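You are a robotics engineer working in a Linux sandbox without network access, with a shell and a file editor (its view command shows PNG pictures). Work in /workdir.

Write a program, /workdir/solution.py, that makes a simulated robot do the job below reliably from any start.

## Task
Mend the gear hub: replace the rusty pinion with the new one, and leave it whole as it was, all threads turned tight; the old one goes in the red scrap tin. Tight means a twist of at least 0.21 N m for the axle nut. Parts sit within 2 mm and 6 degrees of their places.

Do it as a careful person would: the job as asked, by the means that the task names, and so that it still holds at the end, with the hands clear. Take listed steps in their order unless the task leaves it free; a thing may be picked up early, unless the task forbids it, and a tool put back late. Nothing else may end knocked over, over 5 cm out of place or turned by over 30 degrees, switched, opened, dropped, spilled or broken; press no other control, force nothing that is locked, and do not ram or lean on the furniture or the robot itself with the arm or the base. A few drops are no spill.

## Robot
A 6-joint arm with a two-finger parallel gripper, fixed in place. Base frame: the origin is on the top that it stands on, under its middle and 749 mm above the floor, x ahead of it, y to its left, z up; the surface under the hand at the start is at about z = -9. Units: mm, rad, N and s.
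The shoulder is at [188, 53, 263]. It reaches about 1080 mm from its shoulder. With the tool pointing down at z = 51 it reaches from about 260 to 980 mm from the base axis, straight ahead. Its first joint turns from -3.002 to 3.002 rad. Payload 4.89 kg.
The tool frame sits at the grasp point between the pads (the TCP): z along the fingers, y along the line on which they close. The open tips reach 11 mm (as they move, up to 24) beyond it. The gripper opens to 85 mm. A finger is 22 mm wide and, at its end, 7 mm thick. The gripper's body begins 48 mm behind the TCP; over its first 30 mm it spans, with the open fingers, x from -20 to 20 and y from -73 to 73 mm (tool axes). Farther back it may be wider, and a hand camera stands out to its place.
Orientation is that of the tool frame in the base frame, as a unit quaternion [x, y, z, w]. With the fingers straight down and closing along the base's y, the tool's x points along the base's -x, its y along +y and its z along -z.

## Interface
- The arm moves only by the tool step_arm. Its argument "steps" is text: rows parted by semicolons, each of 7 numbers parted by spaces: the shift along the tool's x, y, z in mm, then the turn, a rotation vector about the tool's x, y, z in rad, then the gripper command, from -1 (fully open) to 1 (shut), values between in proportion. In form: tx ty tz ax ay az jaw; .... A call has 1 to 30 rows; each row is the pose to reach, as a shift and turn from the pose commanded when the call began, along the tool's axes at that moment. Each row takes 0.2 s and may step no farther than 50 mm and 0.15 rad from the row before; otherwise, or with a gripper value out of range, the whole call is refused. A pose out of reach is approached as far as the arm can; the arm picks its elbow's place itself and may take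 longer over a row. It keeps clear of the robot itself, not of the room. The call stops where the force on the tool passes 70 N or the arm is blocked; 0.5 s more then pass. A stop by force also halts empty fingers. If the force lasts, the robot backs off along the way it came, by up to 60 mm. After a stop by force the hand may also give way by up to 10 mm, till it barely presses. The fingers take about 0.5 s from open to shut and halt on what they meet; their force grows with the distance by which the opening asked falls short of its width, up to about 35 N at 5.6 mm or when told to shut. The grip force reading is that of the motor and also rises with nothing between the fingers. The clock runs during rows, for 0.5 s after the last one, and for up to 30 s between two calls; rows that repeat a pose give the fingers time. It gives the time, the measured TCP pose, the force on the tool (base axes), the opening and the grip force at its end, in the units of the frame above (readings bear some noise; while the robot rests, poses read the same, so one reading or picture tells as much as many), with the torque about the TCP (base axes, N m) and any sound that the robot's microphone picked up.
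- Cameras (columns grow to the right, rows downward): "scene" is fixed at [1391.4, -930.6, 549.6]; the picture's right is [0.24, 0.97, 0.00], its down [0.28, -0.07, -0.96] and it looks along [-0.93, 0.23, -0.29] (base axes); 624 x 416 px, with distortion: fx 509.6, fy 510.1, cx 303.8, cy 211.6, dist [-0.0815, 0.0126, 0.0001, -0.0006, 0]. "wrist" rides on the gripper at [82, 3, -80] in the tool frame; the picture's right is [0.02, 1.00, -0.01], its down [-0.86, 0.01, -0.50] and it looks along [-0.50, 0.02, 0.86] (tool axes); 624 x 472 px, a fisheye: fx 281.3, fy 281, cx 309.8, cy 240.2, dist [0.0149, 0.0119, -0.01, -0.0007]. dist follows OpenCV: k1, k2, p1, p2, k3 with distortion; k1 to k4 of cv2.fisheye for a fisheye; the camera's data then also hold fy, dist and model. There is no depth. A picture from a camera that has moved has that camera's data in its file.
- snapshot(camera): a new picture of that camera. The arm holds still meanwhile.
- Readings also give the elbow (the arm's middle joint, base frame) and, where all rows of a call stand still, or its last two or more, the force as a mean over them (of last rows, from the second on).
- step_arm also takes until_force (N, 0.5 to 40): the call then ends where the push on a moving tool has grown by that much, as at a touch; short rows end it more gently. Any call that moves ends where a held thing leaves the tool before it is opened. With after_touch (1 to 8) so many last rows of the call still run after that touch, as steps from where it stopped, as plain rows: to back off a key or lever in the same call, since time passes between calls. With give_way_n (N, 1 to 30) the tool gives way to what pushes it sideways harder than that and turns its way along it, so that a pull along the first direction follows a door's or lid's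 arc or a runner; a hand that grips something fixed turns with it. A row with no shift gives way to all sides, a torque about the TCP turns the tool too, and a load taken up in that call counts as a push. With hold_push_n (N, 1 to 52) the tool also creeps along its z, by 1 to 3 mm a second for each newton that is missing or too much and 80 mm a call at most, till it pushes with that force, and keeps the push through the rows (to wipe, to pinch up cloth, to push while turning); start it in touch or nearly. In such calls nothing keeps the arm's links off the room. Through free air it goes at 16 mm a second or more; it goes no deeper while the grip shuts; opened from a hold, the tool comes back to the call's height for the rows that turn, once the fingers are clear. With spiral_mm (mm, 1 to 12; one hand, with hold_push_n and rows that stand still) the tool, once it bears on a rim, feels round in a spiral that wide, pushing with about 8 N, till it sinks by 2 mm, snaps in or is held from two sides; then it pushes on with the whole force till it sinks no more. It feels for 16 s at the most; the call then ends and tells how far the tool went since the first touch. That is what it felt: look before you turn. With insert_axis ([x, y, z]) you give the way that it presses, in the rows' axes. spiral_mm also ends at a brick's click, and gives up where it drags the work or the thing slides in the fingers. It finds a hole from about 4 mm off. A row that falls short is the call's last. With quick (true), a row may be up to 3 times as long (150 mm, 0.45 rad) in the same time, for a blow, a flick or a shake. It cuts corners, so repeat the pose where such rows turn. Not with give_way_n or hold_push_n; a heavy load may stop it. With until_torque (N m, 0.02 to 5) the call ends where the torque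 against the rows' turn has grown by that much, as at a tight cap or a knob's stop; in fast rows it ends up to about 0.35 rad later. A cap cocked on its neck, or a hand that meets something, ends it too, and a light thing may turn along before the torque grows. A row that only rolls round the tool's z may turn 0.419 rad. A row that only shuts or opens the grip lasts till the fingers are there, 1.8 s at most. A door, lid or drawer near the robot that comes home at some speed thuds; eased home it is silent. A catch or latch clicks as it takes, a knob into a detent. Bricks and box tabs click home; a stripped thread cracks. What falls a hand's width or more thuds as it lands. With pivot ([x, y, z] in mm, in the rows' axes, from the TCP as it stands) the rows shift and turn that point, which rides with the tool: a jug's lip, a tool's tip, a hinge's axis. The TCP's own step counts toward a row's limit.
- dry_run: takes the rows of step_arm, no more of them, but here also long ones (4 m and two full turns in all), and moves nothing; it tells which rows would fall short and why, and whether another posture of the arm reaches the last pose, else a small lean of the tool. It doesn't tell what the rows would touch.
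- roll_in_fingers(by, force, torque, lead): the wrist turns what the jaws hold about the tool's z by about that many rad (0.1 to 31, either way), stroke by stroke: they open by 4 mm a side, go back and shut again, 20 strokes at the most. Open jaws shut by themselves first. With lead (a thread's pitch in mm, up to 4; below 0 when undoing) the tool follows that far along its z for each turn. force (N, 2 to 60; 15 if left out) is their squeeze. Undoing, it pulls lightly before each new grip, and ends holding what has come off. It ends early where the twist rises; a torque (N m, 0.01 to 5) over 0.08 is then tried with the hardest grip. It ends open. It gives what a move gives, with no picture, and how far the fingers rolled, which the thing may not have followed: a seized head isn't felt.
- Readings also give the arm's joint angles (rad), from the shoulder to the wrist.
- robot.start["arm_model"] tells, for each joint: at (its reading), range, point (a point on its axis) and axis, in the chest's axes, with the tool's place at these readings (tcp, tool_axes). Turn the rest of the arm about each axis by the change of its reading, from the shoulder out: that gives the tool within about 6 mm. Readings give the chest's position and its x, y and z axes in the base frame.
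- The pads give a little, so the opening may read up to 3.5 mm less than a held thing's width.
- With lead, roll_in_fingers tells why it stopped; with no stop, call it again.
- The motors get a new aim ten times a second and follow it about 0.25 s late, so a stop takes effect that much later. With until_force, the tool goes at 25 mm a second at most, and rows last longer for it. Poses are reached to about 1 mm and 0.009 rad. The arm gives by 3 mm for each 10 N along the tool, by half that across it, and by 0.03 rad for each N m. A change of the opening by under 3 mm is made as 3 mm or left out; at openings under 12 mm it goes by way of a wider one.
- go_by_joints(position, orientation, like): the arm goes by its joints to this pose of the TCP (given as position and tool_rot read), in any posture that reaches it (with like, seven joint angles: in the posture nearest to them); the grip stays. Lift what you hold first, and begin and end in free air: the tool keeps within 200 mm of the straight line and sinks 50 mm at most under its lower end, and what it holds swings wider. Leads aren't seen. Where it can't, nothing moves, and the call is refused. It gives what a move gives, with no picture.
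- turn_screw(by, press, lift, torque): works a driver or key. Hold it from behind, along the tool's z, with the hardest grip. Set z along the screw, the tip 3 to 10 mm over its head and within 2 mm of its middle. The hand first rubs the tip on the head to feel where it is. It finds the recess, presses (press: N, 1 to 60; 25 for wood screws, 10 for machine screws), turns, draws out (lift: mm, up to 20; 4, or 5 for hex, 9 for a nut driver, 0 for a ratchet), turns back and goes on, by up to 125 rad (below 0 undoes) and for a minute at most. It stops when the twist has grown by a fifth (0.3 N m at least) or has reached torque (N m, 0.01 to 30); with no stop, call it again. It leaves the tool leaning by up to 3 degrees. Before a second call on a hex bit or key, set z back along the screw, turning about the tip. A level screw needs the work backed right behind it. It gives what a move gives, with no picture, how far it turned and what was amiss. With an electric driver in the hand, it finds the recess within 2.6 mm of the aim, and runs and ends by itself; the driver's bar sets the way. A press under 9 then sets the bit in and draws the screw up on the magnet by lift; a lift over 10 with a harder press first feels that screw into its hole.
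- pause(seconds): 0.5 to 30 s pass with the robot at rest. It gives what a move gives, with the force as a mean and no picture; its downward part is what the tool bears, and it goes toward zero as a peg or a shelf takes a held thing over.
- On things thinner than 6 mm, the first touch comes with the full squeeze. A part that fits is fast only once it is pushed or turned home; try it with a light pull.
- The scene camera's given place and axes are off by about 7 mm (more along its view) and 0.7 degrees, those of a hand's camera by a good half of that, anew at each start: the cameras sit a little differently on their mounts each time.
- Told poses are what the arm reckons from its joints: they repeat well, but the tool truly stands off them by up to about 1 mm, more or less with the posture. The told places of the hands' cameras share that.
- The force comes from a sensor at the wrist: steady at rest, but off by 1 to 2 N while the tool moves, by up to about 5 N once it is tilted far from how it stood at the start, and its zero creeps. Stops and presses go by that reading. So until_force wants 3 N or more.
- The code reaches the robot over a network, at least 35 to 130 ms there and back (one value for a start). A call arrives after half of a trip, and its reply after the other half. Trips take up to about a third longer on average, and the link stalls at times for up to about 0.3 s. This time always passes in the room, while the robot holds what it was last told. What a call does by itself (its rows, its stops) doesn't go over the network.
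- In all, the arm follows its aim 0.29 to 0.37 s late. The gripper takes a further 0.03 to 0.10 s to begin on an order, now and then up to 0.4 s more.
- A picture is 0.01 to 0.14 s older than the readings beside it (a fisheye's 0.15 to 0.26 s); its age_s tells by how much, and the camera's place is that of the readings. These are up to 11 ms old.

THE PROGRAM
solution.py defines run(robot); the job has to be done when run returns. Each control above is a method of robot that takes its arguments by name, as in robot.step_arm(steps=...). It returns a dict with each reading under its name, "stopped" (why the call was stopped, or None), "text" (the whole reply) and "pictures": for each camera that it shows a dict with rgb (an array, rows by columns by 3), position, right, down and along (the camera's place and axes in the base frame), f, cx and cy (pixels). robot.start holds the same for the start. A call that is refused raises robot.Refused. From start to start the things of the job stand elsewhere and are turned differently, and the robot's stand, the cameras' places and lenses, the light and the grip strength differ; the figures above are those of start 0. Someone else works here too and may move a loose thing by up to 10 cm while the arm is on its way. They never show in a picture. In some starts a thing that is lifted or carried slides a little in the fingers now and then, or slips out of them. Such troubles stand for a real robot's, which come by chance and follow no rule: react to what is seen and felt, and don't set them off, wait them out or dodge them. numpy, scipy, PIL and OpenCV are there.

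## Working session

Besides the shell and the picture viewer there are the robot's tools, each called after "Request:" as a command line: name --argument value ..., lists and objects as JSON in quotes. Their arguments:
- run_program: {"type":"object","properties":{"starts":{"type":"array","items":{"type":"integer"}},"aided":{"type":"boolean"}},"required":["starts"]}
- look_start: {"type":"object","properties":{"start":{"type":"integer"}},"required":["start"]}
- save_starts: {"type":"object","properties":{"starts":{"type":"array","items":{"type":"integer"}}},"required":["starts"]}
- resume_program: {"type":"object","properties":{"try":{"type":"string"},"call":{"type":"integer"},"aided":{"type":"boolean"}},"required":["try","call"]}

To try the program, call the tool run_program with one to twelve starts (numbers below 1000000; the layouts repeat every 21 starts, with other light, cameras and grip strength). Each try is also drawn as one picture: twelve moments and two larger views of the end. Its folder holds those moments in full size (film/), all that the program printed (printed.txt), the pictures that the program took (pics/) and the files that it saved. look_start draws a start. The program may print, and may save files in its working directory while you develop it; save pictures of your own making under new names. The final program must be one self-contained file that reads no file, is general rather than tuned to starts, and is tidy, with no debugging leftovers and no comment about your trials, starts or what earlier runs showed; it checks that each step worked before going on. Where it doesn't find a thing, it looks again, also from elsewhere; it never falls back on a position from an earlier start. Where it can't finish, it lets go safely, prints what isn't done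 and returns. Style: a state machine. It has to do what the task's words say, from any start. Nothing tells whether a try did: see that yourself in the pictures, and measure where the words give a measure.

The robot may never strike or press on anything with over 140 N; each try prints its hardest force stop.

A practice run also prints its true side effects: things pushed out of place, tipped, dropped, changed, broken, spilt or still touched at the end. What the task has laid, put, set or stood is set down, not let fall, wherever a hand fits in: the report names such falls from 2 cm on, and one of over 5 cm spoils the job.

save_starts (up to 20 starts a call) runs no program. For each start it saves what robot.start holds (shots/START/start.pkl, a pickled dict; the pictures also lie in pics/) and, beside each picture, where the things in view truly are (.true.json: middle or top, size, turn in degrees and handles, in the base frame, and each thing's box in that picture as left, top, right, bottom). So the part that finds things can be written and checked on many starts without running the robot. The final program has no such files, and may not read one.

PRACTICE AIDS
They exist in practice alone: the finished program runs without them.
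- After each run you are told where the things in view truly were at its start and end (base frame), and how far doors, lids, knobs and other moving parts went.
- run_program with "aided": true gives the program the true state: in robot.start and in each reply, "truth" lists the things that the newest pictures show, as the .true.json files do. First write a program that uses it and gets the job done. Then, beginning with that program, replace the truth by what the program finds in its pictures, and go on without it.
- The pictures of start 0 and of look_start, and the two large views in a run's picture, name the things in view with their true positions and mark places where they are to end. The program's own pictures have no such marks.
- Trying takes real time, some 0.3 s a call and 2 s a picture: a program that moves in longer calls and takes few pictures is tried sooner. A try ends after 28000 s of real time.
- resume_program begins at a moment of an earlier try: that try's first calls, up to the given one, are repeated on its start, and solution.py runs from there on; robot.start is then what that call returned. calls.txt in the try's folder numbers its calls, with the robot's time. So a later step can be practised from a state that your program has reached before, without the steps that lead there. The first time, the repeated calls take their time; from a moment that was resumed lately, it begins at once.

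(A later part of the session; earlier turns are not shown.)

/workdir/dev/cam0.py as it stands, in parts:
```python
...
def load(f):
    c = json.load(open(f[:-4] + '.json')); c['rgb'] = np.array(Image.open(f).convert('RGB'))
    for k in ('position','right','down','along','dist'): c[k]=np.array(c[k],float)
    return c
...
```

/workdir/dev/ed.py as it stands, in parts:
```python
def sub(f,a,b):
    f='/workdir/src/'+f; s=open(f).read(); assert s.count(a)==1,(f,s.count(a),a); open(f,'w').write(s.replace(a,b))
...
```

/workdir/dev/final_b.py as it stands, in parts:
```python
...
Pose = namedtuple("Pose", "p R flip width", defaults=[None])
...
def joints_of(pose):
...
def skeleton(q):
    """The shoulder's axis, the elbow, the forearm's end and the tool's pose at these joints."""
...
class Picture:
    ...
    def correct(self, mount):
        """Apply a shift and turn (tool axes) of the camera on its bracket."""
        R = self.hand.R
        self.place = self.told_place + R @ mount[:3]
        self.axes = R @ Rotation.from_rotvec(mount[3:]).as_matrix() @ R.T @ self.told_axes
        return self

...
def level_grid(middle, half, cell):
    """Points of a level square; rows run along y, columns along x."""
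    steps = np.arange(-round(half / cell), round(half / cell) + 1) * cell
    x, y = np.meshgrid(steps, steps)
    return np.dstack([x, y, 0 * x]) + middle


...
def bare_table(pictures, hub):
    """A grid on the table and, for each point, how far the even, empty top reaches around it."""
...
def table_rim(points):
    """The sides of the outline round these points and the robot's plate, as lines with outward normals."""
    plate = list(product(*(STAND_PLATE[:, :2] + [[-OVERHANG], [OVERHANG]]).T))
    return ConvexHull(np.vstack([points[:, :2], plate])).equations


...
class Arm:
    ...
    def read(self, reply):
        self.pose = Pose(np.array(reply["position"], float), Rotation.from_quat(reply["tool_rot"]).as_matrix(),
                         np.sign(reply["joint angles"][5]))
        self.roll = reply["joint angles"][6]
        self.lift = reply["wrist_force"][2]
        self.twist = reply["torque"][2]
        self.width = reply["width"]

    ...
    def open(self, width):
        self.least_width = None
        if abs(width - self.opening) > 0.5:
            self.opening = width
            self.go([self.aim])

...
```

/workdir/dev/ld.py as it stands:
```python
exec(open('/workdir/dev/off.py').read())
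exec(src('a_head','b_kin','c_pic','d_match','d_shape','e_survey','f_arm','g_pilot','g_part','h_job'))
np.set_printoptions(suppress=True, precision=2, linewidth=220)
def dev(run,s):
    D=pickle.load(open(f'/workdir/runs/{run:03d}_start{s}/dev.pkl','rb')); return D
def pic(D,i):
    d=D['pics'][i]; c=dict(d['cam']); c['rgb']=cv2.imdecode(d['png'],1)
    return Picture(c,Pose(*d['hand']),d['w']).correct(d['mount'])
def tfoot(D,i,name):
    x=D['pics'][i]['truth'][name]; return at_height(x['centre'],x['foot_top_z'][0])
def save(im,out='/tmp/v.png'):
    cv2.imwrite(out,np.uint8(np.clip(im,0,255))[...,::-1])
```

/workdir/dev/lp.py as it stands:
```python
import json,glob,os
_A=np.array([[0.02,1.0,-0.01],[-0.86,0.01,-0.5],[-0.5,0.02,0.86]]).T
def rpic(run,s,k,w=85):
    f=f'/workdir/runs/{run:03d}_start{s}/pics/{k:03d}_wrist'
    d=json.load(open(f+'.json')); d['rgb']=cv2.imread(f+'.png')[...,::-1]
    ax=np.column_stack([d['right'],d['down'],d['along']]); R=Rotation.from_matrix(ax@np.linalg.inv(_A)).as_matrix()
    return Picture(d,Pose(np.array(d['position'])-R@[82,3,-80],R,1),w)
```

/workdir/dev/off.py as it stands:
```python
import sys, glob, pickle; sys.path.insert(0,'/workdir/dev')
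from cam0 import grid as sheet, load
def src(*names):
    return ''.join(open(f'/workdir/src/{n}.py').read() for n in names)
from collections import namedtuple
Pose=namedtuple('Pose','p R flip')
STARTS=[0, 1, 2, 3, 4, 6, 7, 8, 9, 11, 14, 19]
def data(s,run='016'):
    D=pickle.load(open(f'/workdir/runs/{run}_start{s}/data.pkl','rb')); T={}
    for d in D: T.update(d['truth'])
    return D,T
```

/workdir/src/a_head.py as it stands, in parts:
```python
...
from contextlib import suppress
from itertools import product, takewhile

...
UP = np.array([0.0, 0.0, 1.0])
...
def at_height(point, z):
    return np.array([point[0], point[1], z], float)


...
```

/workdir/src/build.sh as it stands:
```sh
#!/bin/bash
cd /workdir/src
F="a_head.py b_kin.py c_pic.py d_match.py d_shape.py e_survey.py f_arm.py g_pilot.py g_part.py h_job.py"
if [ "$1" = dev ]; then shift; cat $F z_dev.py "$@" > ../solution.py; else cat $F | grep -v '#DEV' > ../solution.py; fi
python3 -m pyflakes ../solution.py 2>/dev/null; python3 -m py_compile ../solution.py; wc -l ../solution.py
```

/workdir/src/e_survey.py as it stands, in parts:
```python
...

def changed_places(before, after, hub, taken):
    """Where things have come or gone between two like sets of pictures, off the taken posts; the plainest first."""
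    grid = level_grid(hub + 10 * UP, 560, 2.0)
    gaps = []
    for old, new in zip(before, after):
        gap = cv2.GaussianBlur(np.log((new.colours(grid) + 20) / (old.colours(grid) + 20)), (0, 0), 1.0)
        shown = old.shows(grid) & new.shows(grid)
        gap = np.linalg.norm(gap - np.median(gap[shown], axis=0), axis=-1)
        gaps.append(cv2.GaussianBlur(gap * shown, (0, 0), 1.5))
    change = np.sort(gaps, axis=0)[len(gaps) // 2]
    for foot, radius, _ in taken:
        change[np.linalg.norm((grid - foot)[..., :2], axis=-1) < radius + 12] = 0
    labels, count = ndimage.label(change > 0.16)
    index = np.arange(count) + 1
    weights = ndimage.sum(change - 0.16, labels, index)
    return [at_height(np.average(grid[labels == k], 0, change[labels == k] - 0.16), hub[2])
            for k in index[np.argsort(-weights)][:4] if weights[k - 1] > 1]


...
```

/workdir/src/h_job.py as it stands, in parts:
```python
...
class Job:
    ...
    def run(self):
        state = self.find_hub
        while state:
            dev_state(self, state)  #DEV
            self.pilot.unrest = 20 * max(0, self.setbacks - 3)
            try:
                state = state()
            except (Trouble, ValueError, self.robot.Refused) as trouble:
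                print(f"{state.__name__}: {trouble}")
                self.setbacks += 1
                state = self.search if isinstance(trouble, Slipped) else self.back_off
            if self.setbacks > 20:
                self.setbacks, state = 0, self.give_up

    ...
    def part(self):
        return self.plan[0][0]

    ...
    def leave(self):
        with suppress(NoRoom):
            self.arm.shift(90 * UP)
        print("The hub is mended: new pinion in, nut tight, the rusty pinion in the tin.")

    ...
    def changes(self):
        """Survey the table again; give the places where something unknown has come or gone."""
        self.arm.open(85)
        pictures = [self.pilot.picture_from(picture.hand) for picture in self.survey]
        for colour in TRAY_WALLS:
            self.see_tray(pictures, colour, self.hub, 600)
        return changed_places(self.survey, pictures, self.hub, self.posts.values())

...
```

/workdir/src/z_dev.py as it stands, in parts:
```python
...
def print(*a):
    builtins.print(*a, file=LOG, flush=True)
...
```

```bash
cd /workdir/dev && python3 - <<'E'
exec(open('ed.py').read())
sub('e_survey.py','''def changed_places(before, after, hub, taken):
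    """Where things have come or gone between two like sets of pictures, off the taken posts; the plainest first."""
    grid = level_grid(hub + 10 * UP, 560, 2.0)
''','''def changed_places(before, after, hub, girth, taken):
    """Where a thing of this girth has come or gone between two like surveys, off the taken posts; plainest first."""
    def within(radius, point):
        return np.linalg.norm((grid - point)[..., :2], axis=-1) < radius

    cell = 2.0
    grid = level_grid(hub + 10 * UP, 560, cell)
''')
sub('e_survey.py','''    change = np.sort(gaps, axis=0)[len(gaps) // 2]
    for foot, radius, _ in taken:
        change[np.linalg.norm((grid - foot)[..., :2], axis=-1) < radius + 12] = 0
    labels, count = ndimage.label(change > 0.16)
    index = np.arange(count) + 1
    weights = ndimage.sum(change - 0.16, labels, index)
    return [at_height(np.average(grid[labels == k], 0, change[labels == k] - 0.16), hub[2])
            for k in index[np.argsort(-weights)][:4] if weights[k - 1] > 1]
''','''    change = ndimage.white_tophat(np.sort(gaps, axis=0)[len(gaps) // 2], round(2 * (girth + 10) / cell))
    for foot, radius, _ in taken:
        change[within(radius + 12, foot)] = 0
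    while change.max() > 0.16:
        patch = (change > 0.4 * change.max()) & within(2 * girth, grid.reshape(-1, 3)[change.argmax()])
        yield at_height(grid[patch].mean(0), hub[2])
        change[ndimage.binary_dilation(patch, iterations=10)] = 0
''')
sub('h_job.py','''        return changed_places(self.survey, pictures, self.hub, self.posts.values())''','''        places = changed_places(self.survey, pictures, self.hub, self.part.size.radius, self.posts.values())
        return list(islice(places, 4 + self.setbacks // 3))''')
sub('a_head.py','from itertools import product, takewhile','from itertools import islice, product, takewhile')
E
cat > t8.py <<'E'
exec(open('ld.py').read()); exec(open('lp.py').read())
P=lambda ks:[rpic(38,2017,k) for k in ks]
hub=np.array([322,-155,-4.]); at=lambda u,v:hub+[2*(u-280),2*(v-280),0]
posts=[(hub,45,121),(at(246,160),45,52),(at(298,202),37,11),(at(344,231),15.5,12),(at(391,278),10,16),(at(336,336),22,26),(at(389,350),33.5,37)]
print(list(islice(changed_places(P((12,14,17,19,22,24,26,29)),P(range(386,401,2)),hub,np.float64(10.1),posts),4)))
E
python3 t8.py; cd ../src; cat y_drop.py; ./build.sh dev y_drop.py
```

```text
[array([  84.77, -243.19,   -4.  ]), array([ 279.66, -339.15,   -4.  ]), array([ 251.85, -478.73,   -4.  ]), array([ 231.  , -340.14,   -4.  ])]

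import random
_follow = Arm.follow
def _dropping(self, poses, **options):
    job = DEV.get('job'); st = DEV['state']
    if job and job.hold and not options and self.least_width and st.split()[0] in ('park', 'fit', 'scrap'):
        rnd = DEV.setdefault('rnd', random.Random(int(abs(job.hub[0] * 1000)) + SEED))
        todo = DEV.setdefault('todo', rnd.sample(STEPS, COUNT))
        step = 12 - len(job.plan)
        if step in todo and apart(poses[-1].p, self.aim.p) > 60:
            todo.remove(step)
            fine = [between(a, b, t) for a, b in zip([self.aim] + poses, poses) for t in (0.25, 0.5, 0.75, 1)]
            near = [k for k, p in enumerate(fine) if apart(p.p, job.hub) < NEAR] or range(len(fine))
            d = rnd.uniform(0, NEAR)
            k = min(near, key=lambda k: abs(apart(fine[k].p, job.hub) - d))
            _follow(self, fine[k % 4:k + 1:4])
            print('DROP', job.part.name, (job.held_foot() - job.hub).round())
            self.least_width, self.opening = None, job.part.gape(job.hold.odd_width)
            _follow(self, [self.aim])
            raise Slipped('dropped')
    return _follow(self, poses, **options)
Arm.follow = _dropping
SEED, STEPS, COUNT, NEAR = 0, list(range(12)), 3, 110
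1962 ../solution.py
```

```bash
cd /workdir/src; sed -i 's/^SEED, STEPS, COUNT, NEAR = .*/SEED, STEPS, COUNT, NEAR = 5, [2, 5, 6, 11], 2, 200/' y_drop.py; ./build.sh dev y_drop.py; cat ../dev/sm.sh
```

```text
1962 ../solution.py
#!/bin/bash
# summary of a run
for d in /workdir/runs/$1_start*; do echo "#### ${d##*/} $(grep -o '^    \. [0-9]*' $d/log.txt | tail -1) $(tail -1 $d/log.txt | cut -c1-40)"; awk '/^==/{st=$0} /^[a-z_]+: |LIE|Trace|Error|DROP|OFFSET/{print "  [" substr(st,4) "] " $0} /spiral/{print "  [" substr(st,4) "] spiral"} /^detail/{if($2>0.15)print "  [" substr(st,4) "] " $0} /^  seen/{if($2<0.42)print "  [" substr(st,4) "] " substr($0,1,60)} /^down/{if($2>2||$2<-2)print "  [" substr(st,4) "] " $0}' $d/log.txt | cut -c1-170 | uniq -c | sed 's/^ *1 / /' | head -${2:-30}; done
```

Request:
run_program --starts '[106,108,110,113,115,118,120,122]' --aided true

```text
start 106: the program ran to its end; ended at 1278 s after 675 calls; force stops 0; side effects: none; picture: runs/039_start106/film.png
truly, at the start (base frame, mm): hub holder middle [322.0, -155.0, 57.0], turned -138.0 degrees; hub shell middle [322.0, -155.0, 53.0], turned -138.0 degrees; sprocket middle [322.0, -155.0, 93.0], turned -138.0 degrees; axle nut middle [322.0, -155.0, 105.0], turned 20.0 degrees; hub scrap top [541.0, -159.0, 1.0], turned -174.0 degrees; red scrap tin middle [541.0, -159.0, 11.0], turned -174.0 degrees
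truly, at the end (base frame, mm): hub holder middle [322.0, -155.0, 57.0], turned -138.0 degrees; hub shell middle [322.0, -154.0, 53.0], turned -137.0 degrees; sprocket middle [322.0, -155.0, 93.0], turned -138.0 degrees; axle nut middle [322.0, -155.0, 104.0], turned 132.0 degrees; rusty pinion middle [542.0, -159.0, 9.0], turned -89.0 degrees; hub scrap top [541.0, -159.0, 1.0], turned -174.0 degrees; red scrap tin middle [541.0, -159.0, 11.0], turned -174.0 degrees; green spares dish middle [96.0, -242.0, 3.0], turned 166.0 degrees
truly, parts that move: reamer turns from 0 (shut) to 360 (open) degrees: 0 at the start, 0 to 0 on the way, 0 at the end
left [] clock 1277.5

start 108: the program ran to its end; ended at 1279 s after 692 calls; force stops 0; side effects: none; picture: runs/039_start108/film.png
truly, at the start (base frame, mm): hub holder middle [371.0, -13.0, 61.0], turned -104.0 degrees; new pinion middle [184.0, -93.0, 9.0], turned 41.0 degrees; hub shell middle [371.0, -13.0, 56.0], turned -104.0 degrees; sprocket carrier middle [371.0, -13.0, 90.0], turned -104.0 degrees; sprocket middle [371.0, -13.0, 99.0], turned -104.0 degrees; axle nut middle [371.0, -13.0, 112.0], turned -14.0 degrees; hub scrap top [275.0, 211.0, 0.0], turned -92.0 degrees; reamer middle [504.0, -536.0, 322.0], turned to -0.0 degrees (shut 0.0, open 360.0); citrus press middle [508.0, -532.0, 278.0], turned 132.0 degrees; orange half middle [703.0, -267.0, 179.0], turned -77.0 degrees; press arm middle [477.0, -561.0, 531.0], turned to 74.7 degrees (shut 0.0, open 75.0); orange dish middle [731.0, -292.0, 164.0], turned -42.0 degrees; orange half middle [759.0, -317.0, 179.0], turned -7.0 degrees
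truly, at the end (base frame, mm): hub holder middle [371.0, -13.0, 61.0], turned -104.0 degrees; hub shell middle [371.0, -14.0, 56.0], turned -104.0 degrees; sprocket carrier middle [372.0, -14.0, 90.0], turned -104.0 degrees; sprocket middle [372.0, -13.0, 99.0], turned -105.0 degrees; axle nut middle [371.0, -13.0, 111.0], turned -49.0 degrees; rusty pinion middle [276.0, 212.0, 9.0], turned 38.0 degrees; hub scrap top [275.0, 211.0, 0.0], turned -92.0 degrees; green spares dish middle [176.0, -107.0, 2.0], turned -122.0 degrees; red scrap tin middle [275.0, 211.0, 11.0], turned -92.0 degrees; leaflet middle [702.0, 97.0, 126.0], turned -150.0 degrees; orange half middle [703.0, -267.0, 179.0], turned -77.0 degrees
truly, parts that move: reamer turns from 0 (shut) to 360 (open) degrees: -0 at the start, -0 to -0 on the way, -0 at the end; press arm turns from 0 (shut) to 75 (open) degrees: 74.7 at the start, 74.7 to 74.7 on the way, 74.7 at the end
left [] clock 1278.8

start 110: the program ran to its end; ended at 898 s after 512 calls; force stops 0; side effects: none; picture: runs/039_start110/film.png
truly, at the start (base frame, mm): hub holder middle [468.0, -188.0, 52.0], turned -159.0 degrees; new pinion middle [288.0, -173.0, 4.0], turned 10.0 degrees; hub shell middle [468.0, -188.0, 48.0], turned -159.0 degrees; sprocket middle [468.0, -188.0, 87.0], turned -159.0 degrees; axle nut middle [468.0, -188.0, 99.0], turned 123.0 degrees; hub scrap top [631.0, -121.0, -4.0], turned -157.0 degrees; green spares dish middle [280.0, -178.0, -2.0], turned -166.0 degrees; red scrap tin middle [631.0, -121.0, 7.0], turned -157.0 degrees; leaflet middle [701.0, -365.0, 118.0], turned -169.0 degrees
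truly, at the end (base frame, mm): hub holder middle [468.0, -188.0, 52.0], turned -159.0 degrees; hub shell middle [468.0, -187.0, 48.0], turned -160.0 degrees; sprocket middle [467.0, -187.0, 87.0], turned -160.0 degrees; axle nut middle [468.0, -188.0, 99.0], turned 162.0 degrees; rusty pinion middle [631.0, -121.0, 4.0], turned -150.0 degrees; hub scrap top [631.0, -121.0, -4.0], turned -157.0 degrees; red scrap tin middle [631.0, -121.0, 7.0], turned -157.0 degrees; green spares dish middle [280.0, -178.0, -2.0], turned -166.0 degrees; leaflet middle [701.0, -365.0, 118.0], turned -169.0 degrees
left [] clock 897.9

start 113: the program ran to its end; ended at 1052 s after 606 calls; force stops 0; side effects: none; picture: runs/039_start113/film.png
truly, at the start (base frame, mm): hub holder middle [484.0, -507.0, 53.0], turned -8.0 degrees; new pinion middle [736.0, -458.0, 5.0], turned -109.0 degrees; hub shell middle [484.0, -507.0, 49.0], turned -8.0 degrees; sprocket carrier middle [484.0, -507.0, 80.0], turned -8.0 degrees; sprocket middle [484.0, -507.0, 88.0], turned -8.0 degrees; axle nut middle [484.0, -507.0, 99.0], turned -8.0 degrees; hub scrap top [291.0, -395.0, -3.0], turned -2.0 degrees; leaflet middle [321.0, -184.0, 120.0], turned 4.0 degrees; red scrap tin middle [291.0, -395.0, 8.0], turned -2.0 degrees; orange half middle [504.0, 87.0, 175.0], turned 45.0 degrees; green spares dish middle [715.0, -456.0, -1.0], turned 29.0 degrees; orange dish middle [511.0, 126.0, 161.0], turned 80.0 degrees
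truly, at the end (base frame, mm): hub holder middle [484.0, -507.0, 53.0], turned -8.0 degrees; hub shell middle [484.0, -508.0, 49.0], turned -9.0 degrees; sprocket carrier middle [484.0, -508.0, 80.0], turned 35.0 degrees; sprocket middle [483.0, -508.0, 88.0], turned -9.0 degrees; axle nut middle [484.0, -507.0, 99.0], turned -59.0 degrees; rusty pinion middle [291.0, -395.0, 5.0], turned -30.0 degrees; hub scrap top [291.0, -395.0, -3.0], turned -2.0 degrees; red scrap tin middle [291.0, -395.0, 8.0], turned -2.0 degrees; green spares dish middle [715.0, -456.0, -1.0], turned 29.0 degrees; leaflet middle [321.0, -184.0, 120.0], turned 4.0 degrees
left [] clock 1051.9

start 115: the program ran to its end; ended at 1465 s after 628 calls; force stops 11, the hardest at 221 N; side effects: juicer was pushed out of place; picture: runs/039_start115/film.png
truly, at the start (base frame, mm): hub holder middle [431.0, -279.0, 52.0], turned 161.0 degrees; new pinion middle [225.0, -264.0, 4.0], turned 91.0 degrees; hub shell middle [431.0, -279.0, 48.0], turned 161.0 degrees; sprocket middle [431.0, -279.0, 88.0], turned 161.0 degrees; axle nut middle [431.0, -279.0, 99.0], turned 161.0 degrees; hub scrap top [470.0, -100.0, -5.0], turned -161.0 degrees; orange t-shirt middle [-74.0, -332.0, 28.0], its own corners (two of the hem, then the upper outer ends) [[-67.0, -265.0, -7.0], [-54.0, -330.0, -7.0], [-141.0, -355.0, 12.0], [-21.0, -273.0, -7.0]], the middle of its top edge [-106.0, -430.0, -7.0], 15% lying open; reamer middle [231.0, -791.0, 321.0], turned to -0.0 degrees (shut 0.0, open 360.0); citrus press middle [237.0, -791.0, 276.0], turned 94.0 degrees; green spares dish middle [236.0, -249.0, -2.0], turned 162.0 degrees
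truly, at the end (base frame, mm): hub holder middle [431.0, -279.0, 52.0], turned 161.0 degrees; new pinion middle [225.0, -264.0, 4.0], turned 91.0 degrees; gear ring middle [431.0, -279.0, 48.0], turned 161.0 degrees; hub shell middle [431.0, -278.0, 48.0], turned 161.0 degrees; sprocket carrier middle [288.0, -656.0, 8.0], turned -27.0 degrees; sprocket middle [586.0, -215.0, -3.0], turned -168.0 degrees; axle nut middle [346.0, -394.0, -2.0], turned -144.0 degrees; hub scrap top [470.0, -100.0, -5.0], turned -161.0 degrees; citrus press middle [223.0, -872.0, 276.0], turned 69.0 degrees; orange half middle [539.0, -702.0, 174.0], turned -121.0 degrees; orange dish middle [542.0, -738.0, 159.0], turned -86.0 degrees; orange half middle [545.0, -775.0, 174.0], turned -51.0 degrees; drinking glass middle [479.0, -903.0, 203.0], turned -86.0 degrees; baking drawer middle [205.0, -994.0, 12.0], slid to 0.0 (shut 0.0, open 390.0); kitchen timer middle [595.0, -915.0, 162.0], turned 84.0 degrees; timer start button middle [618.0, -889.0, 175.0], slid to -0.0 (shut 0.0, open 3.0)
truly, parts that move: reamer turns from 0 (shut) to 360 (open) degrees: -0 at the start, -0.2 to 0.1 on the way, -0 at the end; timer start button slides from 0 (shut) to 3 (open) mm: -0 at the start, -0 to -0 on the way, -0 at the end; baking drawer slides from 0 (shut) to 390 (open) mm: 0 at the start, 0 to 0 on the way, 0 at the end; ten second button slides from 0 (shut) to 3 (open) mm: -0 at the start, -0 to -0 on the way, -0 at the end
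left [('carrier', 'table'), ('shell', 'table')] clock 1465.3

start 118: the program ran to its end; ended at 1885 s after 879 calls; force stops 0; side effects: none; picture: runs/039_start118/film.png
truly, at the start (base frame, mm): hub holder middle [214.0, -454.0, 58.0], turned 132.0 degrees; new pinion middle [-5.0, -346.0, 8.0], turned 85.0 degrees; hub shell middle [214.0, -454.0, 53.0], turned 132.0 degrees; sprocket middle [214.0, -454.0, 94.0], turned 132.0 degrees; axle nut middle [214.0, -454.0, 106.0], turned 79.0 degrees; hub scrap top [309.0, -652.0, 0.0], turned 129.0 degrees; red scrap tin middle [309.0, -652.0, 11.0], turned 129.0 degrees; green spares dish middle [15.0, -353.0, 2.0], turned 135.0 degrees; leaflet middle [213.0, -826.0, 128.0], turned 139.0 degrees
truly, at the end (base frame, mm): hub holder middle [214.0, -454.0, 58.0], turned 132.0 degrees; hub shell middle [213.0, -454.0, 53.0], turned 132.0 degrees; sprocket carrier middle [214.0, -454.0, 86.0], turned 134.0 degrees; sprocket middle [268.0, -448.0, 46.0], turned 52.0 degrees; axle nut middle [188.0, -298.0, 2.0], turned -157.0 degrees; rusty pinion middle [308.0, -653.0, 8.0], turned -179.0 degrees; hub scrap top [309.0, -652.0, 0.0], turned 129.0 degrees; green spares dish middle [15.0, -353.0, 2.0], turned 135.0 degrees; red scrap tin middle [309.0, -652.0, 11.0], turned 129.0 degrees; leaflet middle [213.0, -826.0, 128.0], turned 139.0 degrees
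left [('sprocket', 'hub'), ('nut', 'hub')] clock 1884.2

start 120: the program ran to its end; ended at 935 s after 535 calls; force stops 0; side effects: none; picture: runs/039_start120/film.png
truly, at the start (base frame, mm): hub holder middle [261.0, -362.0, 61.0], turned 174.0 degrees; new pinion middle [89.0, -260.0, 11.0], turned 75.0 degrees; hub shell middle [261.0, -362.0, 57.0], turned 174.0 degrees; sprocket carrier middle [261.0, -362.0, 90.0], turned 174.0 degrees; sprocket middle [261.0, -362.0, 98.0], turned 174.0 degrees; axle nut middle [261.0, -362.0, 110.0], turned -59.0 degrees; hub scrap top [500.0, -285.0, 3.0], turned 170.0 degrees; leaflet middle [589.0, -495.0, 123.0], turned 172.0 degrees; red scrap tin middle [500.0, -285.0, 13.0], turned 170.0 degrees
truly, at the end (base frame, mm): hub holder middle [261.0, -362.0, 61.0], turned 174.0 degrees; hub shell middle [261.0, -362.0, 57.0], turned 173.0 degrees; sprocket carrier middle [261.0, -362.0, 90.0], turned -34.0 degrees; sprocket middle [261.0, -362.0, 98.0], turned 173.0 degrees; axle nut middle [261.0, -362.0, 109.0], turned 143.0 degrees; rusty pinion middle [504.0, -286.0, 11.0], turned -150.0 degrees; hub scrap top [504.0, -285.0, 3.0], turned 172.0 degrees; green spares dish middle [101.0, -255.0, 5.0], turned -168.0 degrees; red scrap tin middle [504.0, -285.0, 13.0], turned 172.0 degrees; leaflet middle [589.0, -495.0, 123.0], turned 172.0 degrees; orange half middle [277.0, -751.0, 180.0], turned -115.0 degrees; orange dish middle [284.0, -789.0, 167.0], turned -80.0 degrees
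truly, parts that move: reamer turns from 0 (shut) to 360 (open) degrees: -0 at the start, -0 to -0 on the way, -0 at the end
left [] clock 935.2

start 122: the program ran to its end; ended at 900 s after 504 calls; force stops 0; side effects: none; picture: runs/039_start122/film.png
truly, at the start (base frame, mm): hub holder middle [220.0, 402.0, 53.0], turned -118.0 degrees; new pinion middle [254.0, 170.0, 4.0], turned 54.0 degrees; hub shell middle [220.0, 402.0, 49.0], turned -118.0 degrees; sprocket middle [220.0, 402.0, 89.0], turned -118.0 degrees; axle nut middle [220.0, 402.0, 101.0], turned -118.0 degrees; hub scrap top [318.0, 599.0, -4.0], turned -110.0 degrees; red scrap tin middle [318.0, 599.0, 6.0], turned -110.0 degrees
truly, at the end (base frame, mm): hub holder middle [220.0, 402.0, 53.0], turned -118.0 degrees; hub shell middle [220.0, 402.0, 49.0], turned -119.0 degrees; sprocket middle [220.0, 402.0, 89.0], turned -119.0 degrees; axle nut middle [220.0, 402.0, 101.0], turned -147.0 degrees; rusty pinion middle [318.0, 599.0, 4.0], turned -60.0 degrees; hub scrap top [318.0, 599.0, -4.0], turned -110.0 degrees; green spares dish middle [250.0, 195.0, -2.0], turned -94.0 degrees; red scrap tin middle [318.0, 599.0, 6.0], turned -110.0 degrees
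left [] clock 899.7
```

```bash
cd /workdir; dev/sm.sh 039 60 | awk '/^####/{p=($2~/115|118/)} p' | cut -c1-150
```

```text
#### 039_start115     . 1465 Not done: carrier to the table; shell to
   [park carrier] DROP carrier [  8. -24. 136.]
   [park carrier] park: dropped
   [search carrier]   LIE 0.14 [ 0.  8. 66.] tilt 155 pic 20 true [-144. -377.   17.] 137
   [search carrier] search: the arm met something on its way
   [search carrier]   LIE 0.15 [-2.  3. 75.] tilt 159 pic 34 true [-144. -377.   17.] 137
   [search carrier] search: the arm met something on its way
   [locate carrier]   seen 0.21 moved [-55.86 -46.14] phase -0.9 pic 48 []
   [locate carrier]   seen 0.19 moved [-52.6 -48.4] phase 0.6 pic 49 []
   [locate carrier]   seen 0.23 moved [-57.78 -61.74] phase 0.4 pic 50 []
   [locate carrier] locate: the thing looked for isn't in sight
   [search carrier]   LIE 0.07 [-3.  7. 69.] tilt 149 pic 51 true [-144. -377.   17.] 137
   [search carrier] search: the arm met something on its way
   [locate carrier]   seen 0.22 moved [-54.06 -45.88] phase 1.2 pic 65 []
   [locate carrier]   seen 0.23 moved [-120.96   25.3 ] phase 0.3 pic 66 []
   [locate carrier]   seen 0.23 moved [-57.69 -61.1 ] phase -0.6 pic 67 []
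   [locate carrier] locate: the thing looked for isn't in sight
   [search carrier]   LIE 0.18 [-1.  4. 71.] tilt 164 pic 68 true [-144. -377.   17.] 137
   [search carrier] search: the arm met something on its way
   [locate carrier]   seen 0.19 moved [-51.07 -47.86] phase 0.1 pic 82 []
   [locate carrier]   seen 0.20 moved [-126.57   21.02] phase -1.0 pic 83 []
   [locate carrier]   seen 0.24 moved [-57.83 -61.46] phase -0.5 pic 84 []
   [locate carrier] locate: the thing looked for isn't in sight
   [search carrier]   LIE 0.09 [-5.  5. 76.] tilt 131 pic 85 true [-144. -377.   17.] 137
   [search carrier]   LIE -0.15 [-378.  551.   25.] tilt 88 pic 97
   [search carrier] search: the arm met something on its way
   [locate carrier]   seen 0.22 moved [-118.68   23.25] phase 0.4 pic 103 []
   [locate carrier]   seen 0.17 moved [-126.29   17.17] phase -0.0 pic 104 []
   [locate carrier]   seen 0.25 moved [-62.04 -56.07] phase -0.4 pic 105 []
   [locate carrier] locate: the thing looked for isn't in sight
   [search carrier]   LIE 0.33 [ 0.  3. 71.] tilt 166 pic 106 true [-144. -377.   17.] 137
   [search carrier]   LIE 0.10 [ 7. -1. 69.] tilt 148 pic 110 true [-144. -377.   17.] 137
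   [search carrier] search: the arm met something on its way
   [locate carrier]   seen 0.22 moved [-122.34   22.42] phase -1.1 pic 124 []
   [locate carrier]   seen 0.17 moved [-58.46 -60.43] phase -0.1 pic 125 []
   [locate carrier]   seen 0.25 moved [-64.41 -62.73] phase -0.7 pic 126 []
   [locate carrier] locate: the thing looked for isn't in sight
   [search carrier]   LIE 0.27 [-2. -2. 76.] tilt 155 pic 127 true [-144. -377.   17.] 137
   [search carrier]   LIE -0.14 [-388.  586.   24.] tilt 60 pic 139
   [search carrier] search: the arm met something on its way
   [locate carrier]   seen 0.22 moved [-124.2   23.5] phase -0.9 pic 145 []
   [locate carrier]   seen 0.19 moved [-59.73 -53.56] phase 0.9 pic 146 []
   [locate carrier]   seen 0.29 moved [-67.74 -68.84] phase 0.6 pic 147 []
   [locate carrier] locate: the thing looked for isn't in sight
   [search carrier]   LIE 0.19 [-3.  6. 68.] tilt 161 pic 148 true [-144. -377.   17.] 137
   [search carrier] search: the arm met something on its way
   [locate carrier]   seen 0.26 moved [-117.74   18.09] phase 0.3 pic 163 []
   [locate carrier]   seen 0.20 moved [-126.73   24.79] phase 1.3 pic 164 []
   [locate carrier]   seen 0.29 moved [-65.47 -57.17] phase 0.6 pic 165 []
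   [locate carrier] locate: the thing looked for isn't in sight
   [search carrier]   LIE 0.16 [-2.  3. 78.] tilt 151 pic 166 true [-144. -377.   17.] 137
   [search carrier] search: the arm met something on its way
   [locate carrier] locate: the arm met something on its way
   [search carrier]   LIE 0.13 [-0. -3. 76.] tilt 158 pic 180 true [-144. -377.   17.] 137
   [search carrier]   LIE 0.25 [-143. -378.   15.] tilt 137 pic 192 true [-144. -377.   17.] 137
   [search carrier] search: the arm met something on its way
   [locate carrier]   seen 0.25 moved [-117.07   24.  ] phase 1.1 pic 197 []
   [locate carrier]   seen 0.24 moved [-52.78 -58.04] phase -0.2 pic 198 []
   [locate carrier]   seen 0.23 moved [144.91 -19.46] phase 0.7 pic 199 []
   [locate carrier] locate: the thing looked for isn't in sight
   [search carrier]   LIE 0.22 [ 1.  5. 70.] tilt 160 pic 200 true [-144. -377.   17.] 137
#### 039_start118     . 1884 Not done: sprocket to the hub; nut to th
   [lift nut] lift: the part left the fingers
   [park sprocket] down 4.21
   [check_upright sprocket]   LIE 0.90 [170.  19.   5.] tilt 0 pic 21 true [171.  20.   6.] 0
   [park gear ring] down 4.42
   [check_upright gear ring]   LIE 0.63 [ 246. -236.   17.] tilt 0 pic 31 true [ 246. -235.   19.] 0
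   [scrap rusty pinion] DROP rusty pinion [  86. -173.   83.]
   [scrap rusty pinion] scrap: dropped
   [search rusty pinion]   LIE 0.29 [  82. -174.   12.] tilt 178 pic 37 true [  82. -174.   12.] 0
   [check_upright rusty pinion]   LIE 0.35 [ 336. -191.    8.] tilt 179 pic 44 true [ 336. -191.    8.] 0
   [check_upright new pinion]   LIE 0.42 [126. 110.   8.] tilt 0 pic 56 true [126. 110.   8.] 0
   [locate carrier]   seen 0.41 moved [0.16 0.49] phase 0.0 pic 72 [('sprocket c
   [lift sprocket] lift: the part left the fingers
   [search sprocket]   LIE 0.93 [169.  19.   5.] tilt 0 pic 76 true [169.  19.   6.] 0
   [fit sprocket] fit: the part left the fingers
   [search sprocket]   LIE 0.21 [54.  6. 50.] tilt 107 pic 82 true [54.  6. 50.] 107
   [search sprocket]   LIE 0.13 [54.  6. 50.] tilt 107 pic 94 true [54.  6. 50.] 107
   [search sprocket]   LIE 0.22 [-227.  128.   35.] tilt 95 pic 98 true [54.  6. 50.] 107
   [search sprocket]   LIE -0.09 [ 142. -171.   35.] tilt 99 pic 102 true [54.  6. 50.] 107
   [search sprocket]   LIE -0.14 [19. 96. 32.] tilt 107 pic 106 true [54.  6. 50.] 107
   [search sprocket]   LIE -0.33 [ 16. -15.  36.] tilt 133 pic 110 true [54.  6. 50.] 107
   [search sprocket] search: the sprocket isn't in sight
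   [locate sprocket]   seen 0.11 moved [-139.07   52.48] phase 12.6 pic 115 []
   [locate sprocket]   seen 0.11 moved [  18.85 -119.68] phase -0.6 pic 116 []
   [locate sprocket]   seen 0.08 moved [  26.66 -134.59] phase 0.4 pic 117 []
   [locate sprocket] locate: the thing looked for isn't in sight
   [search sprocket]   LIE 0.15 [53.  6. 50.] tilt 107 pic 118 true [54.  6. 50.] 107
   [search sprocket]   LIE 0.19 [53.  6. 50.] tilt 107 pic 130 true [54.  6. 50.] 107
   [search sprocket]   LIE 0.25 [-165.  133.   33.] tilt 75 pic 134 true [54.  6. 50.] 107
   [search sprocket]   LIE -0.04 [ 142. -164.   16.] tilt 107 pic 138 true [54.  6. 50.] 107
   [search sprocket]   LIE -0.12 [21. 88. 25.] tilt 78 pic 142 true [54.  6. 50.] 107
   [search sprocket]   LIE -0.33 [10.  8. 83.] tilt 158 pic 146 true [54.  6. 50.] 107
   [search sprocket] search: the sprocket isn't in sight
   [locate sprocket]   seen 0.11 moved [-136.02   56.15] phase 12.8 pic 151 []
   [locate sprocket]   seen 0.09 moved [-140.06   47.08] phase 12.0 pic 152 []
   [locate sprocket]   seen 0.12 moved [  27.18 -135.72] phase 0.9 pic 153 []
   [locate sprocket] locate: the thing looked for isn't in sight
   [search sprocket]   LIE 0.08 [53.  6. 50.] tilt 107 pic 154 true [54.  6. 50.] 107
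   [search sprocket]   LIE 0.14 [53.  6. 50.] tilt 107 pic 166 true [54.  6. 50.] 107
   [search sprocket]   LIE 0.14 [-236.   72.   42.] tilt 79 pic 170 true [54.  6. 50.] 107
   [search sprocket]   LIE 0.07 [ 129. -163.   42.] tilt 68 pic 174 true [54.  6. 50.] 107
   [search sprocket]   LIE 0.01 [-25.  95.  37.] tilt 66 pic 178 true [54.  6. 50.] 107
   [search sprocket]   LIE -0.32 [-15.  17.  38.] tilt 134 pic 182 true [54.  6. 50.] 107
   [search sprocket] search: the sprocket isn't in sight
   [locate sprocket]   seen 0.39 moved [0.17 0.01] phase -0.1 pic 186 [('sprocket
   [locate sprocket]   seen 0.09 moved [  34.95 -116.61] phase 0.8 pic 187 []
   [locate sprocket]   seen 0.10 moved [-2.8  -8.42] phase 0.2 pic 188 []
   [locate sprocket]   seen 0.12 moved [  35.89 -123.84] phase 0.2 pic 189 []
   [locate sprocket] locate: the thing looked for isn't in sight
   [search sprocket]   LIE 0.16 [53.  6. 51.] tilt 107 pic 190 true [54.  6. 50.] 107
   [search sprocket]   LIE 0.12 [53.  7. 50.] tilt 107 pic 202 true [54.  6. 50.] 107
   [search sprocket]   LIE 0.07 [-227.  130.   31.] tilt 95 pic 206 true [54.  6. 50.] 107
   [search sprocket]   LIE 0.09 [ 125. -165.   28.] tilt 87 pic 210 true [54.  6. 50.] 107
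   [search sprocket]   LIE -0.03 [-23.  94.  35.] tilt 67 pic 214 true [54.  6. 50.] 107
   [search sprocket]   LIE -0.33 [11.  4. 84.] tilt 154 pic 218 true [54.  6. 50.] 107
   [search sprocket] search: the sprocket isn't in sight
   [locate sprocket]   seen 0.10 moved [-140.27   51.74] phase 11.0 pic 223 []
   [locate sprocket]   seen 0.10 moved [  27.85 -108.52] phase 10.8 pic 224 []
   [locate sprocket]   seen 0.12 moved [  28.79 -123.66] phase -0.4 pic 225 []
   [locate sprocket] locate: the thing looked for isn't in sight
   [search sprocket]   LIE 0.10 [53.  6. 50.] tilt 107 pic 226 true [53.  6. 50.] 107
```

View /workdir/runs/039_start115/film.png

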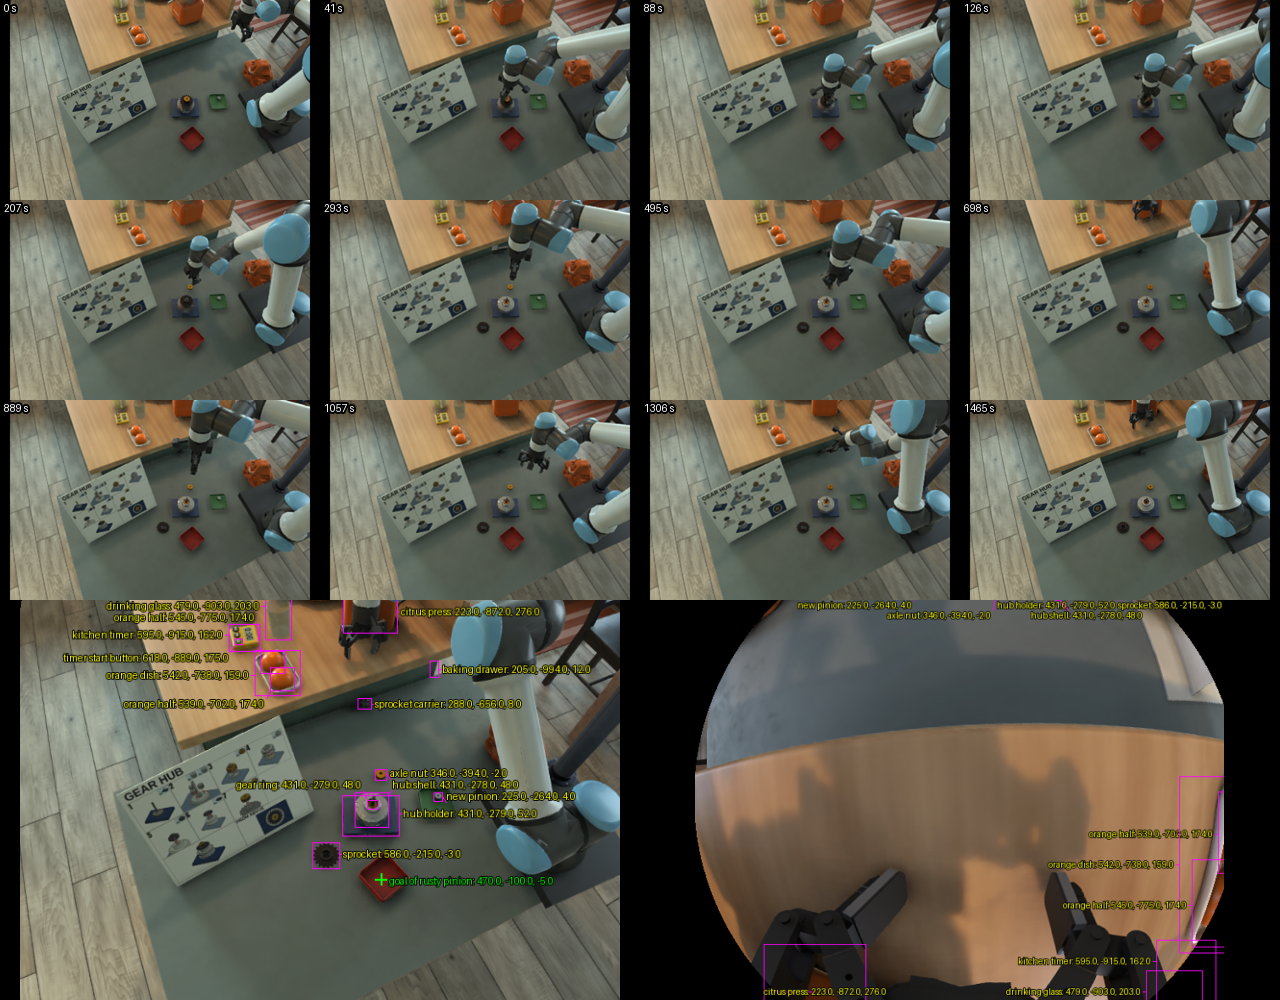

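```bash
cd /workdir; grep -B1 "the arm met something" runs/039_start115/log.txt | grep '^    \.' | cut -c1-150; grep -B3 -A4 "fit: the part left" runs/039_start118/log.txt | cut -c1-170; cd dev; cat > t9.py <<'E'
exec(open('ld.py').read())
import glob,re
seen={}
for f in sorted(glob.glob('/workdir/runs/02[56]_*/dev.pkl')+glob.glob('/workdir/runs/03[1-9]_*/dev.pkl')):
    s=int(f.split('start')[1].split('/')[0])
    if s%21 in seen or 'The hub is mended' not in open(f.replace('dev.pkl','log.txt')).read(): continue
    D=pickle.load(open(f,'rb')); T={}
    for p in D['pics']: T.update(p['truth'])
    seen[s%21]=dict(f=f,rim=D['world']['rim'],hub=D['hub'],trays=D['trays'],posts=D['world']['posts'],hands=[p['hand'] for p in D['pics'] if p['state'] not in('find_hub',)],T={k:v['centre'] for k,v in T.items() if 'centre' in v})
pickle.dump(seen,open('rims.pkl','wb'))
ims=[]
for k,d in sorted(seen.items()):
    im=np.full((300,300,3),255,np.uint8); px=lambda p:(int(100+p[0]/7),int(150-p[1]/7))
    yy,xx=np.mgrid[:300,:300]; P=np.dstack([(xx-100)*7,(150-yy)*7])
    far=d['rim'][d['rim'][:,2]<-450]
    im[(P@far[:,:2].T+far[:,2]).max(-1)>-55]=(255,200,200)
    im[(P@d['rim'][:,:2].T+d['rim'][:,2]).max(-1)<0]-=50
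    cv2.circle(im,px([60,0]),11,(0,0,0),-1); cv2.circle(im,px(d['hub']),7,(0,0,255),-1)
    for n,c in (('citrus press',(255,0,0)),('orange dish',(255,140,0)),('leaflet',(120,0,120)),('green spares dish',(0,160,0)),('red scrap tin',(160,0,0))):
        if n in d['T']: cv2.circle(im,px(d['T'][n]),6,c,-1)
    for foot,r,h in d['posts'].values(): cv2.circle(im,px(foot),2,(0,0,0),-1)
    for h in d['hands']:
        l,e,end,t=skeleton(joints_of(Pose(*h)))
        cv2.circle(im,px(end),1,(0,150,200),-1); cv2.circle(im,px(t.p),1,(60,60,60),-1)
    cv2.putText(im,str(k),(5,20),0,.6,(0,0,0)); im[0]=im[:,0]=0; ims.append(im)
ims+=[ims[0]*0]*(20-len(ims))
save(np.vstack([np.hstack(ims[i:i+5]) for i in range(0,20,5)]))
E
python3 t9.py
```

```text
    . 325 n30  p[ 288.8 -675.4  244.1] e[0. 0. 0.] r0 h104 F[3.4, 2.2, 0.8] T0.23 w84.8 q6 -0.23 row 30: the force on the tool passed its limit at 
    . 393 n30  p[ 286.2 -674.2  228.2] e[0. 0. 0.] r0 h118 F[-0.3, 0.1, -0.4] T0.02 w84.8 q6 -0.49 row 28: the force on the tool passed its limit at 
    . 476 n30  p[ 285.6 -675.1  228.9] e[0. 0. 0.] r0 h117 F[-0.1, 0.0, -0.2] T-0.01 w85.1 q6 -0.47 row 28: the force on the tool passed its limit at 
    . 563 n30  p[ 281.6 -694.7  235.7] e[0. 0. 0.] r0 h98 F[2.3, -3.6, 1.0] T0.11 w85.1 q6 -0.16 row 30: the force on the tool passed its limit at 
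    . 699 n9  p[ 279.2 -705.   249.7] e[0. 0. 0.] r0 h70 F[-0.5, 0.8, 0.8] T-0.05 w85.1 q6 0.28 row 5: the force on the tool passed its limit at 8
    . 832 n8  p[ 275.1 -700.7  185.8] e[0. 0. 0.] r0 h83 F[3.2, 19.0, -12.2] T-0.53 w85.1 q6 0.10 row 7: the force on the tool passed its limit at 1
    . 974 n9  p[ 270.7 -722.   215.2] e[0. 0. 0.] r0 h60 F[3.0, 1.8, 2.7] T0.16 w85.1 q6 0.44 row 7: the force on the tool passed its limit at 2
    . 1120 n21  p[ 260.6 -734.4  220.9] e[0. 0. 0.] r0 h59 F[-0.3, 1.4, 0.1] T-0.06 w85.1 q6 0.43 row 20: the force on the tool passed its limit at 
    . 1218 n27  p[ 263.5 -697.1  180.1] e[0. 0. 0.] r0 h37 F[-0.5, 0.9, -0.9] T-0.08 w85.1 q6 0.92 row 25: the force on the tool passed its limit at 
    . 1220 n24  p[ 267.5 -695.4  182.9] e[0. 0. 0.] r0 h37 F[0.0, -0.6, -0.8] T-0.03 w31.6 q6 0.93 row 2: the force on the tool passed its limit at 7
    . 1340 n10  p[ 277.5 -723.4  171.5] e[0. 0. 0.] r0 h-150 F[0.1, 0.1, 0.2] T-0.02 w85.1 q6 -1.99 row 3: the force on the tool passed its limit at 7
    . 1465 n20  p[ 282.4 -718.9  165.2] e[0. 0. 0.] r0 h88 F[0.9, 0.2, 2.6] T-0.06 w85.1 q6 0.09 row 5: the held thing left the tool; the commanded
    . 890 n15 until_f=20 p[ 382.2 -434.3   94. ] e[-0.3  0.8 -0.5] r3 h-90 F[-0.1, -0.5, -1.7] T-0.01 w33.3 q6 -2.76 
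== fit sprocket
    . 892 n8  p[ 269.9 -454.6  160.4] e[0. 0. 0.] r0 h-111 F[0.6, -0.1, -0.3] T0.03 w0.0 q6 -2.61 row 6: the held thing left the tool; the commanded
fit: the part left the fingers
== search sprocket
    . 893 n1  p[ 270.  -454.6  160.2] e[ 0.1  0.  -0.2] r3 h-111 F[0.4, -0.1, -0.4] T0.03 w45.1 q6 -2.61 
    . 894 n1  p[ 270.  -454.6  160.2] e[ 0.1  0.  -0.2] r3 h-111 F[0.7, -0.1, -0.4] T0.03 w85.1 q6 -2.61 
    . 896 n2  p[ 259.7 -476.7  178.8] e[ 0.3 -0.1  0.1] r4 h-120 F[0.5, -0.4, 0.1] T-0.01 w85.1 q6 -2.48 Traceback (most recent call last):
  File "/workdir/dev/t9.py", line 9, in <module>
    seen[s%21]=dict(f=f,rim=D['world']['rim'],hub=D['hub'],trays=D['trays'],posts=D['world']['posts'],hands=[p['hand'] for p in D['pics'] if p['state'] not in('find_hub',)],T={k:v['centre'] for k,v in T.items() if 'centre' in v})
                            ~~~~~~~~~~^^^^^^^
KeyError: 'rim'
```

View /tmp/v.png

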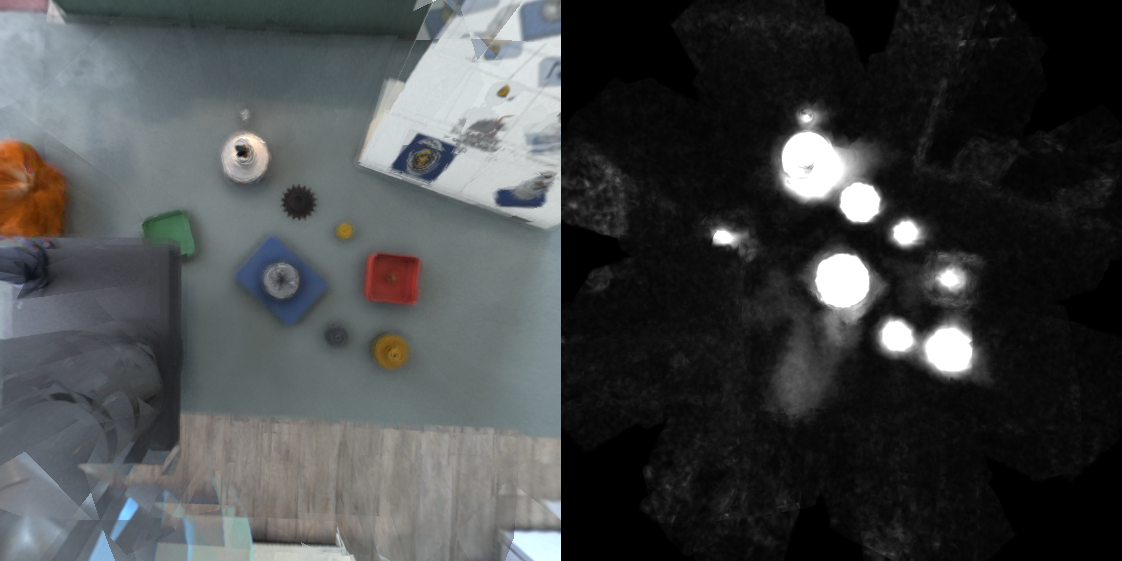

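```bash
cd /workdir/dev; python3 - <<'E'
s=open('t9.py').read()
s=s.replace("    seen[s%21]=dict(f=f,rim=D['world']['rim'],","    sv=[pic(D,i).correct(D['pics'][-1]['mount']) for i,p in enumerate(D['pics']) if p['state']=='look_over_table'][-8:]; g,fr=bare_table(sv,D['hub'])\n    seen[s%21]=dict(f=f,rim=table_rim(g[fr>0]),")
open('t9.py','w').write(s)
E
python3 t9.py
```

```text
(no output)
```

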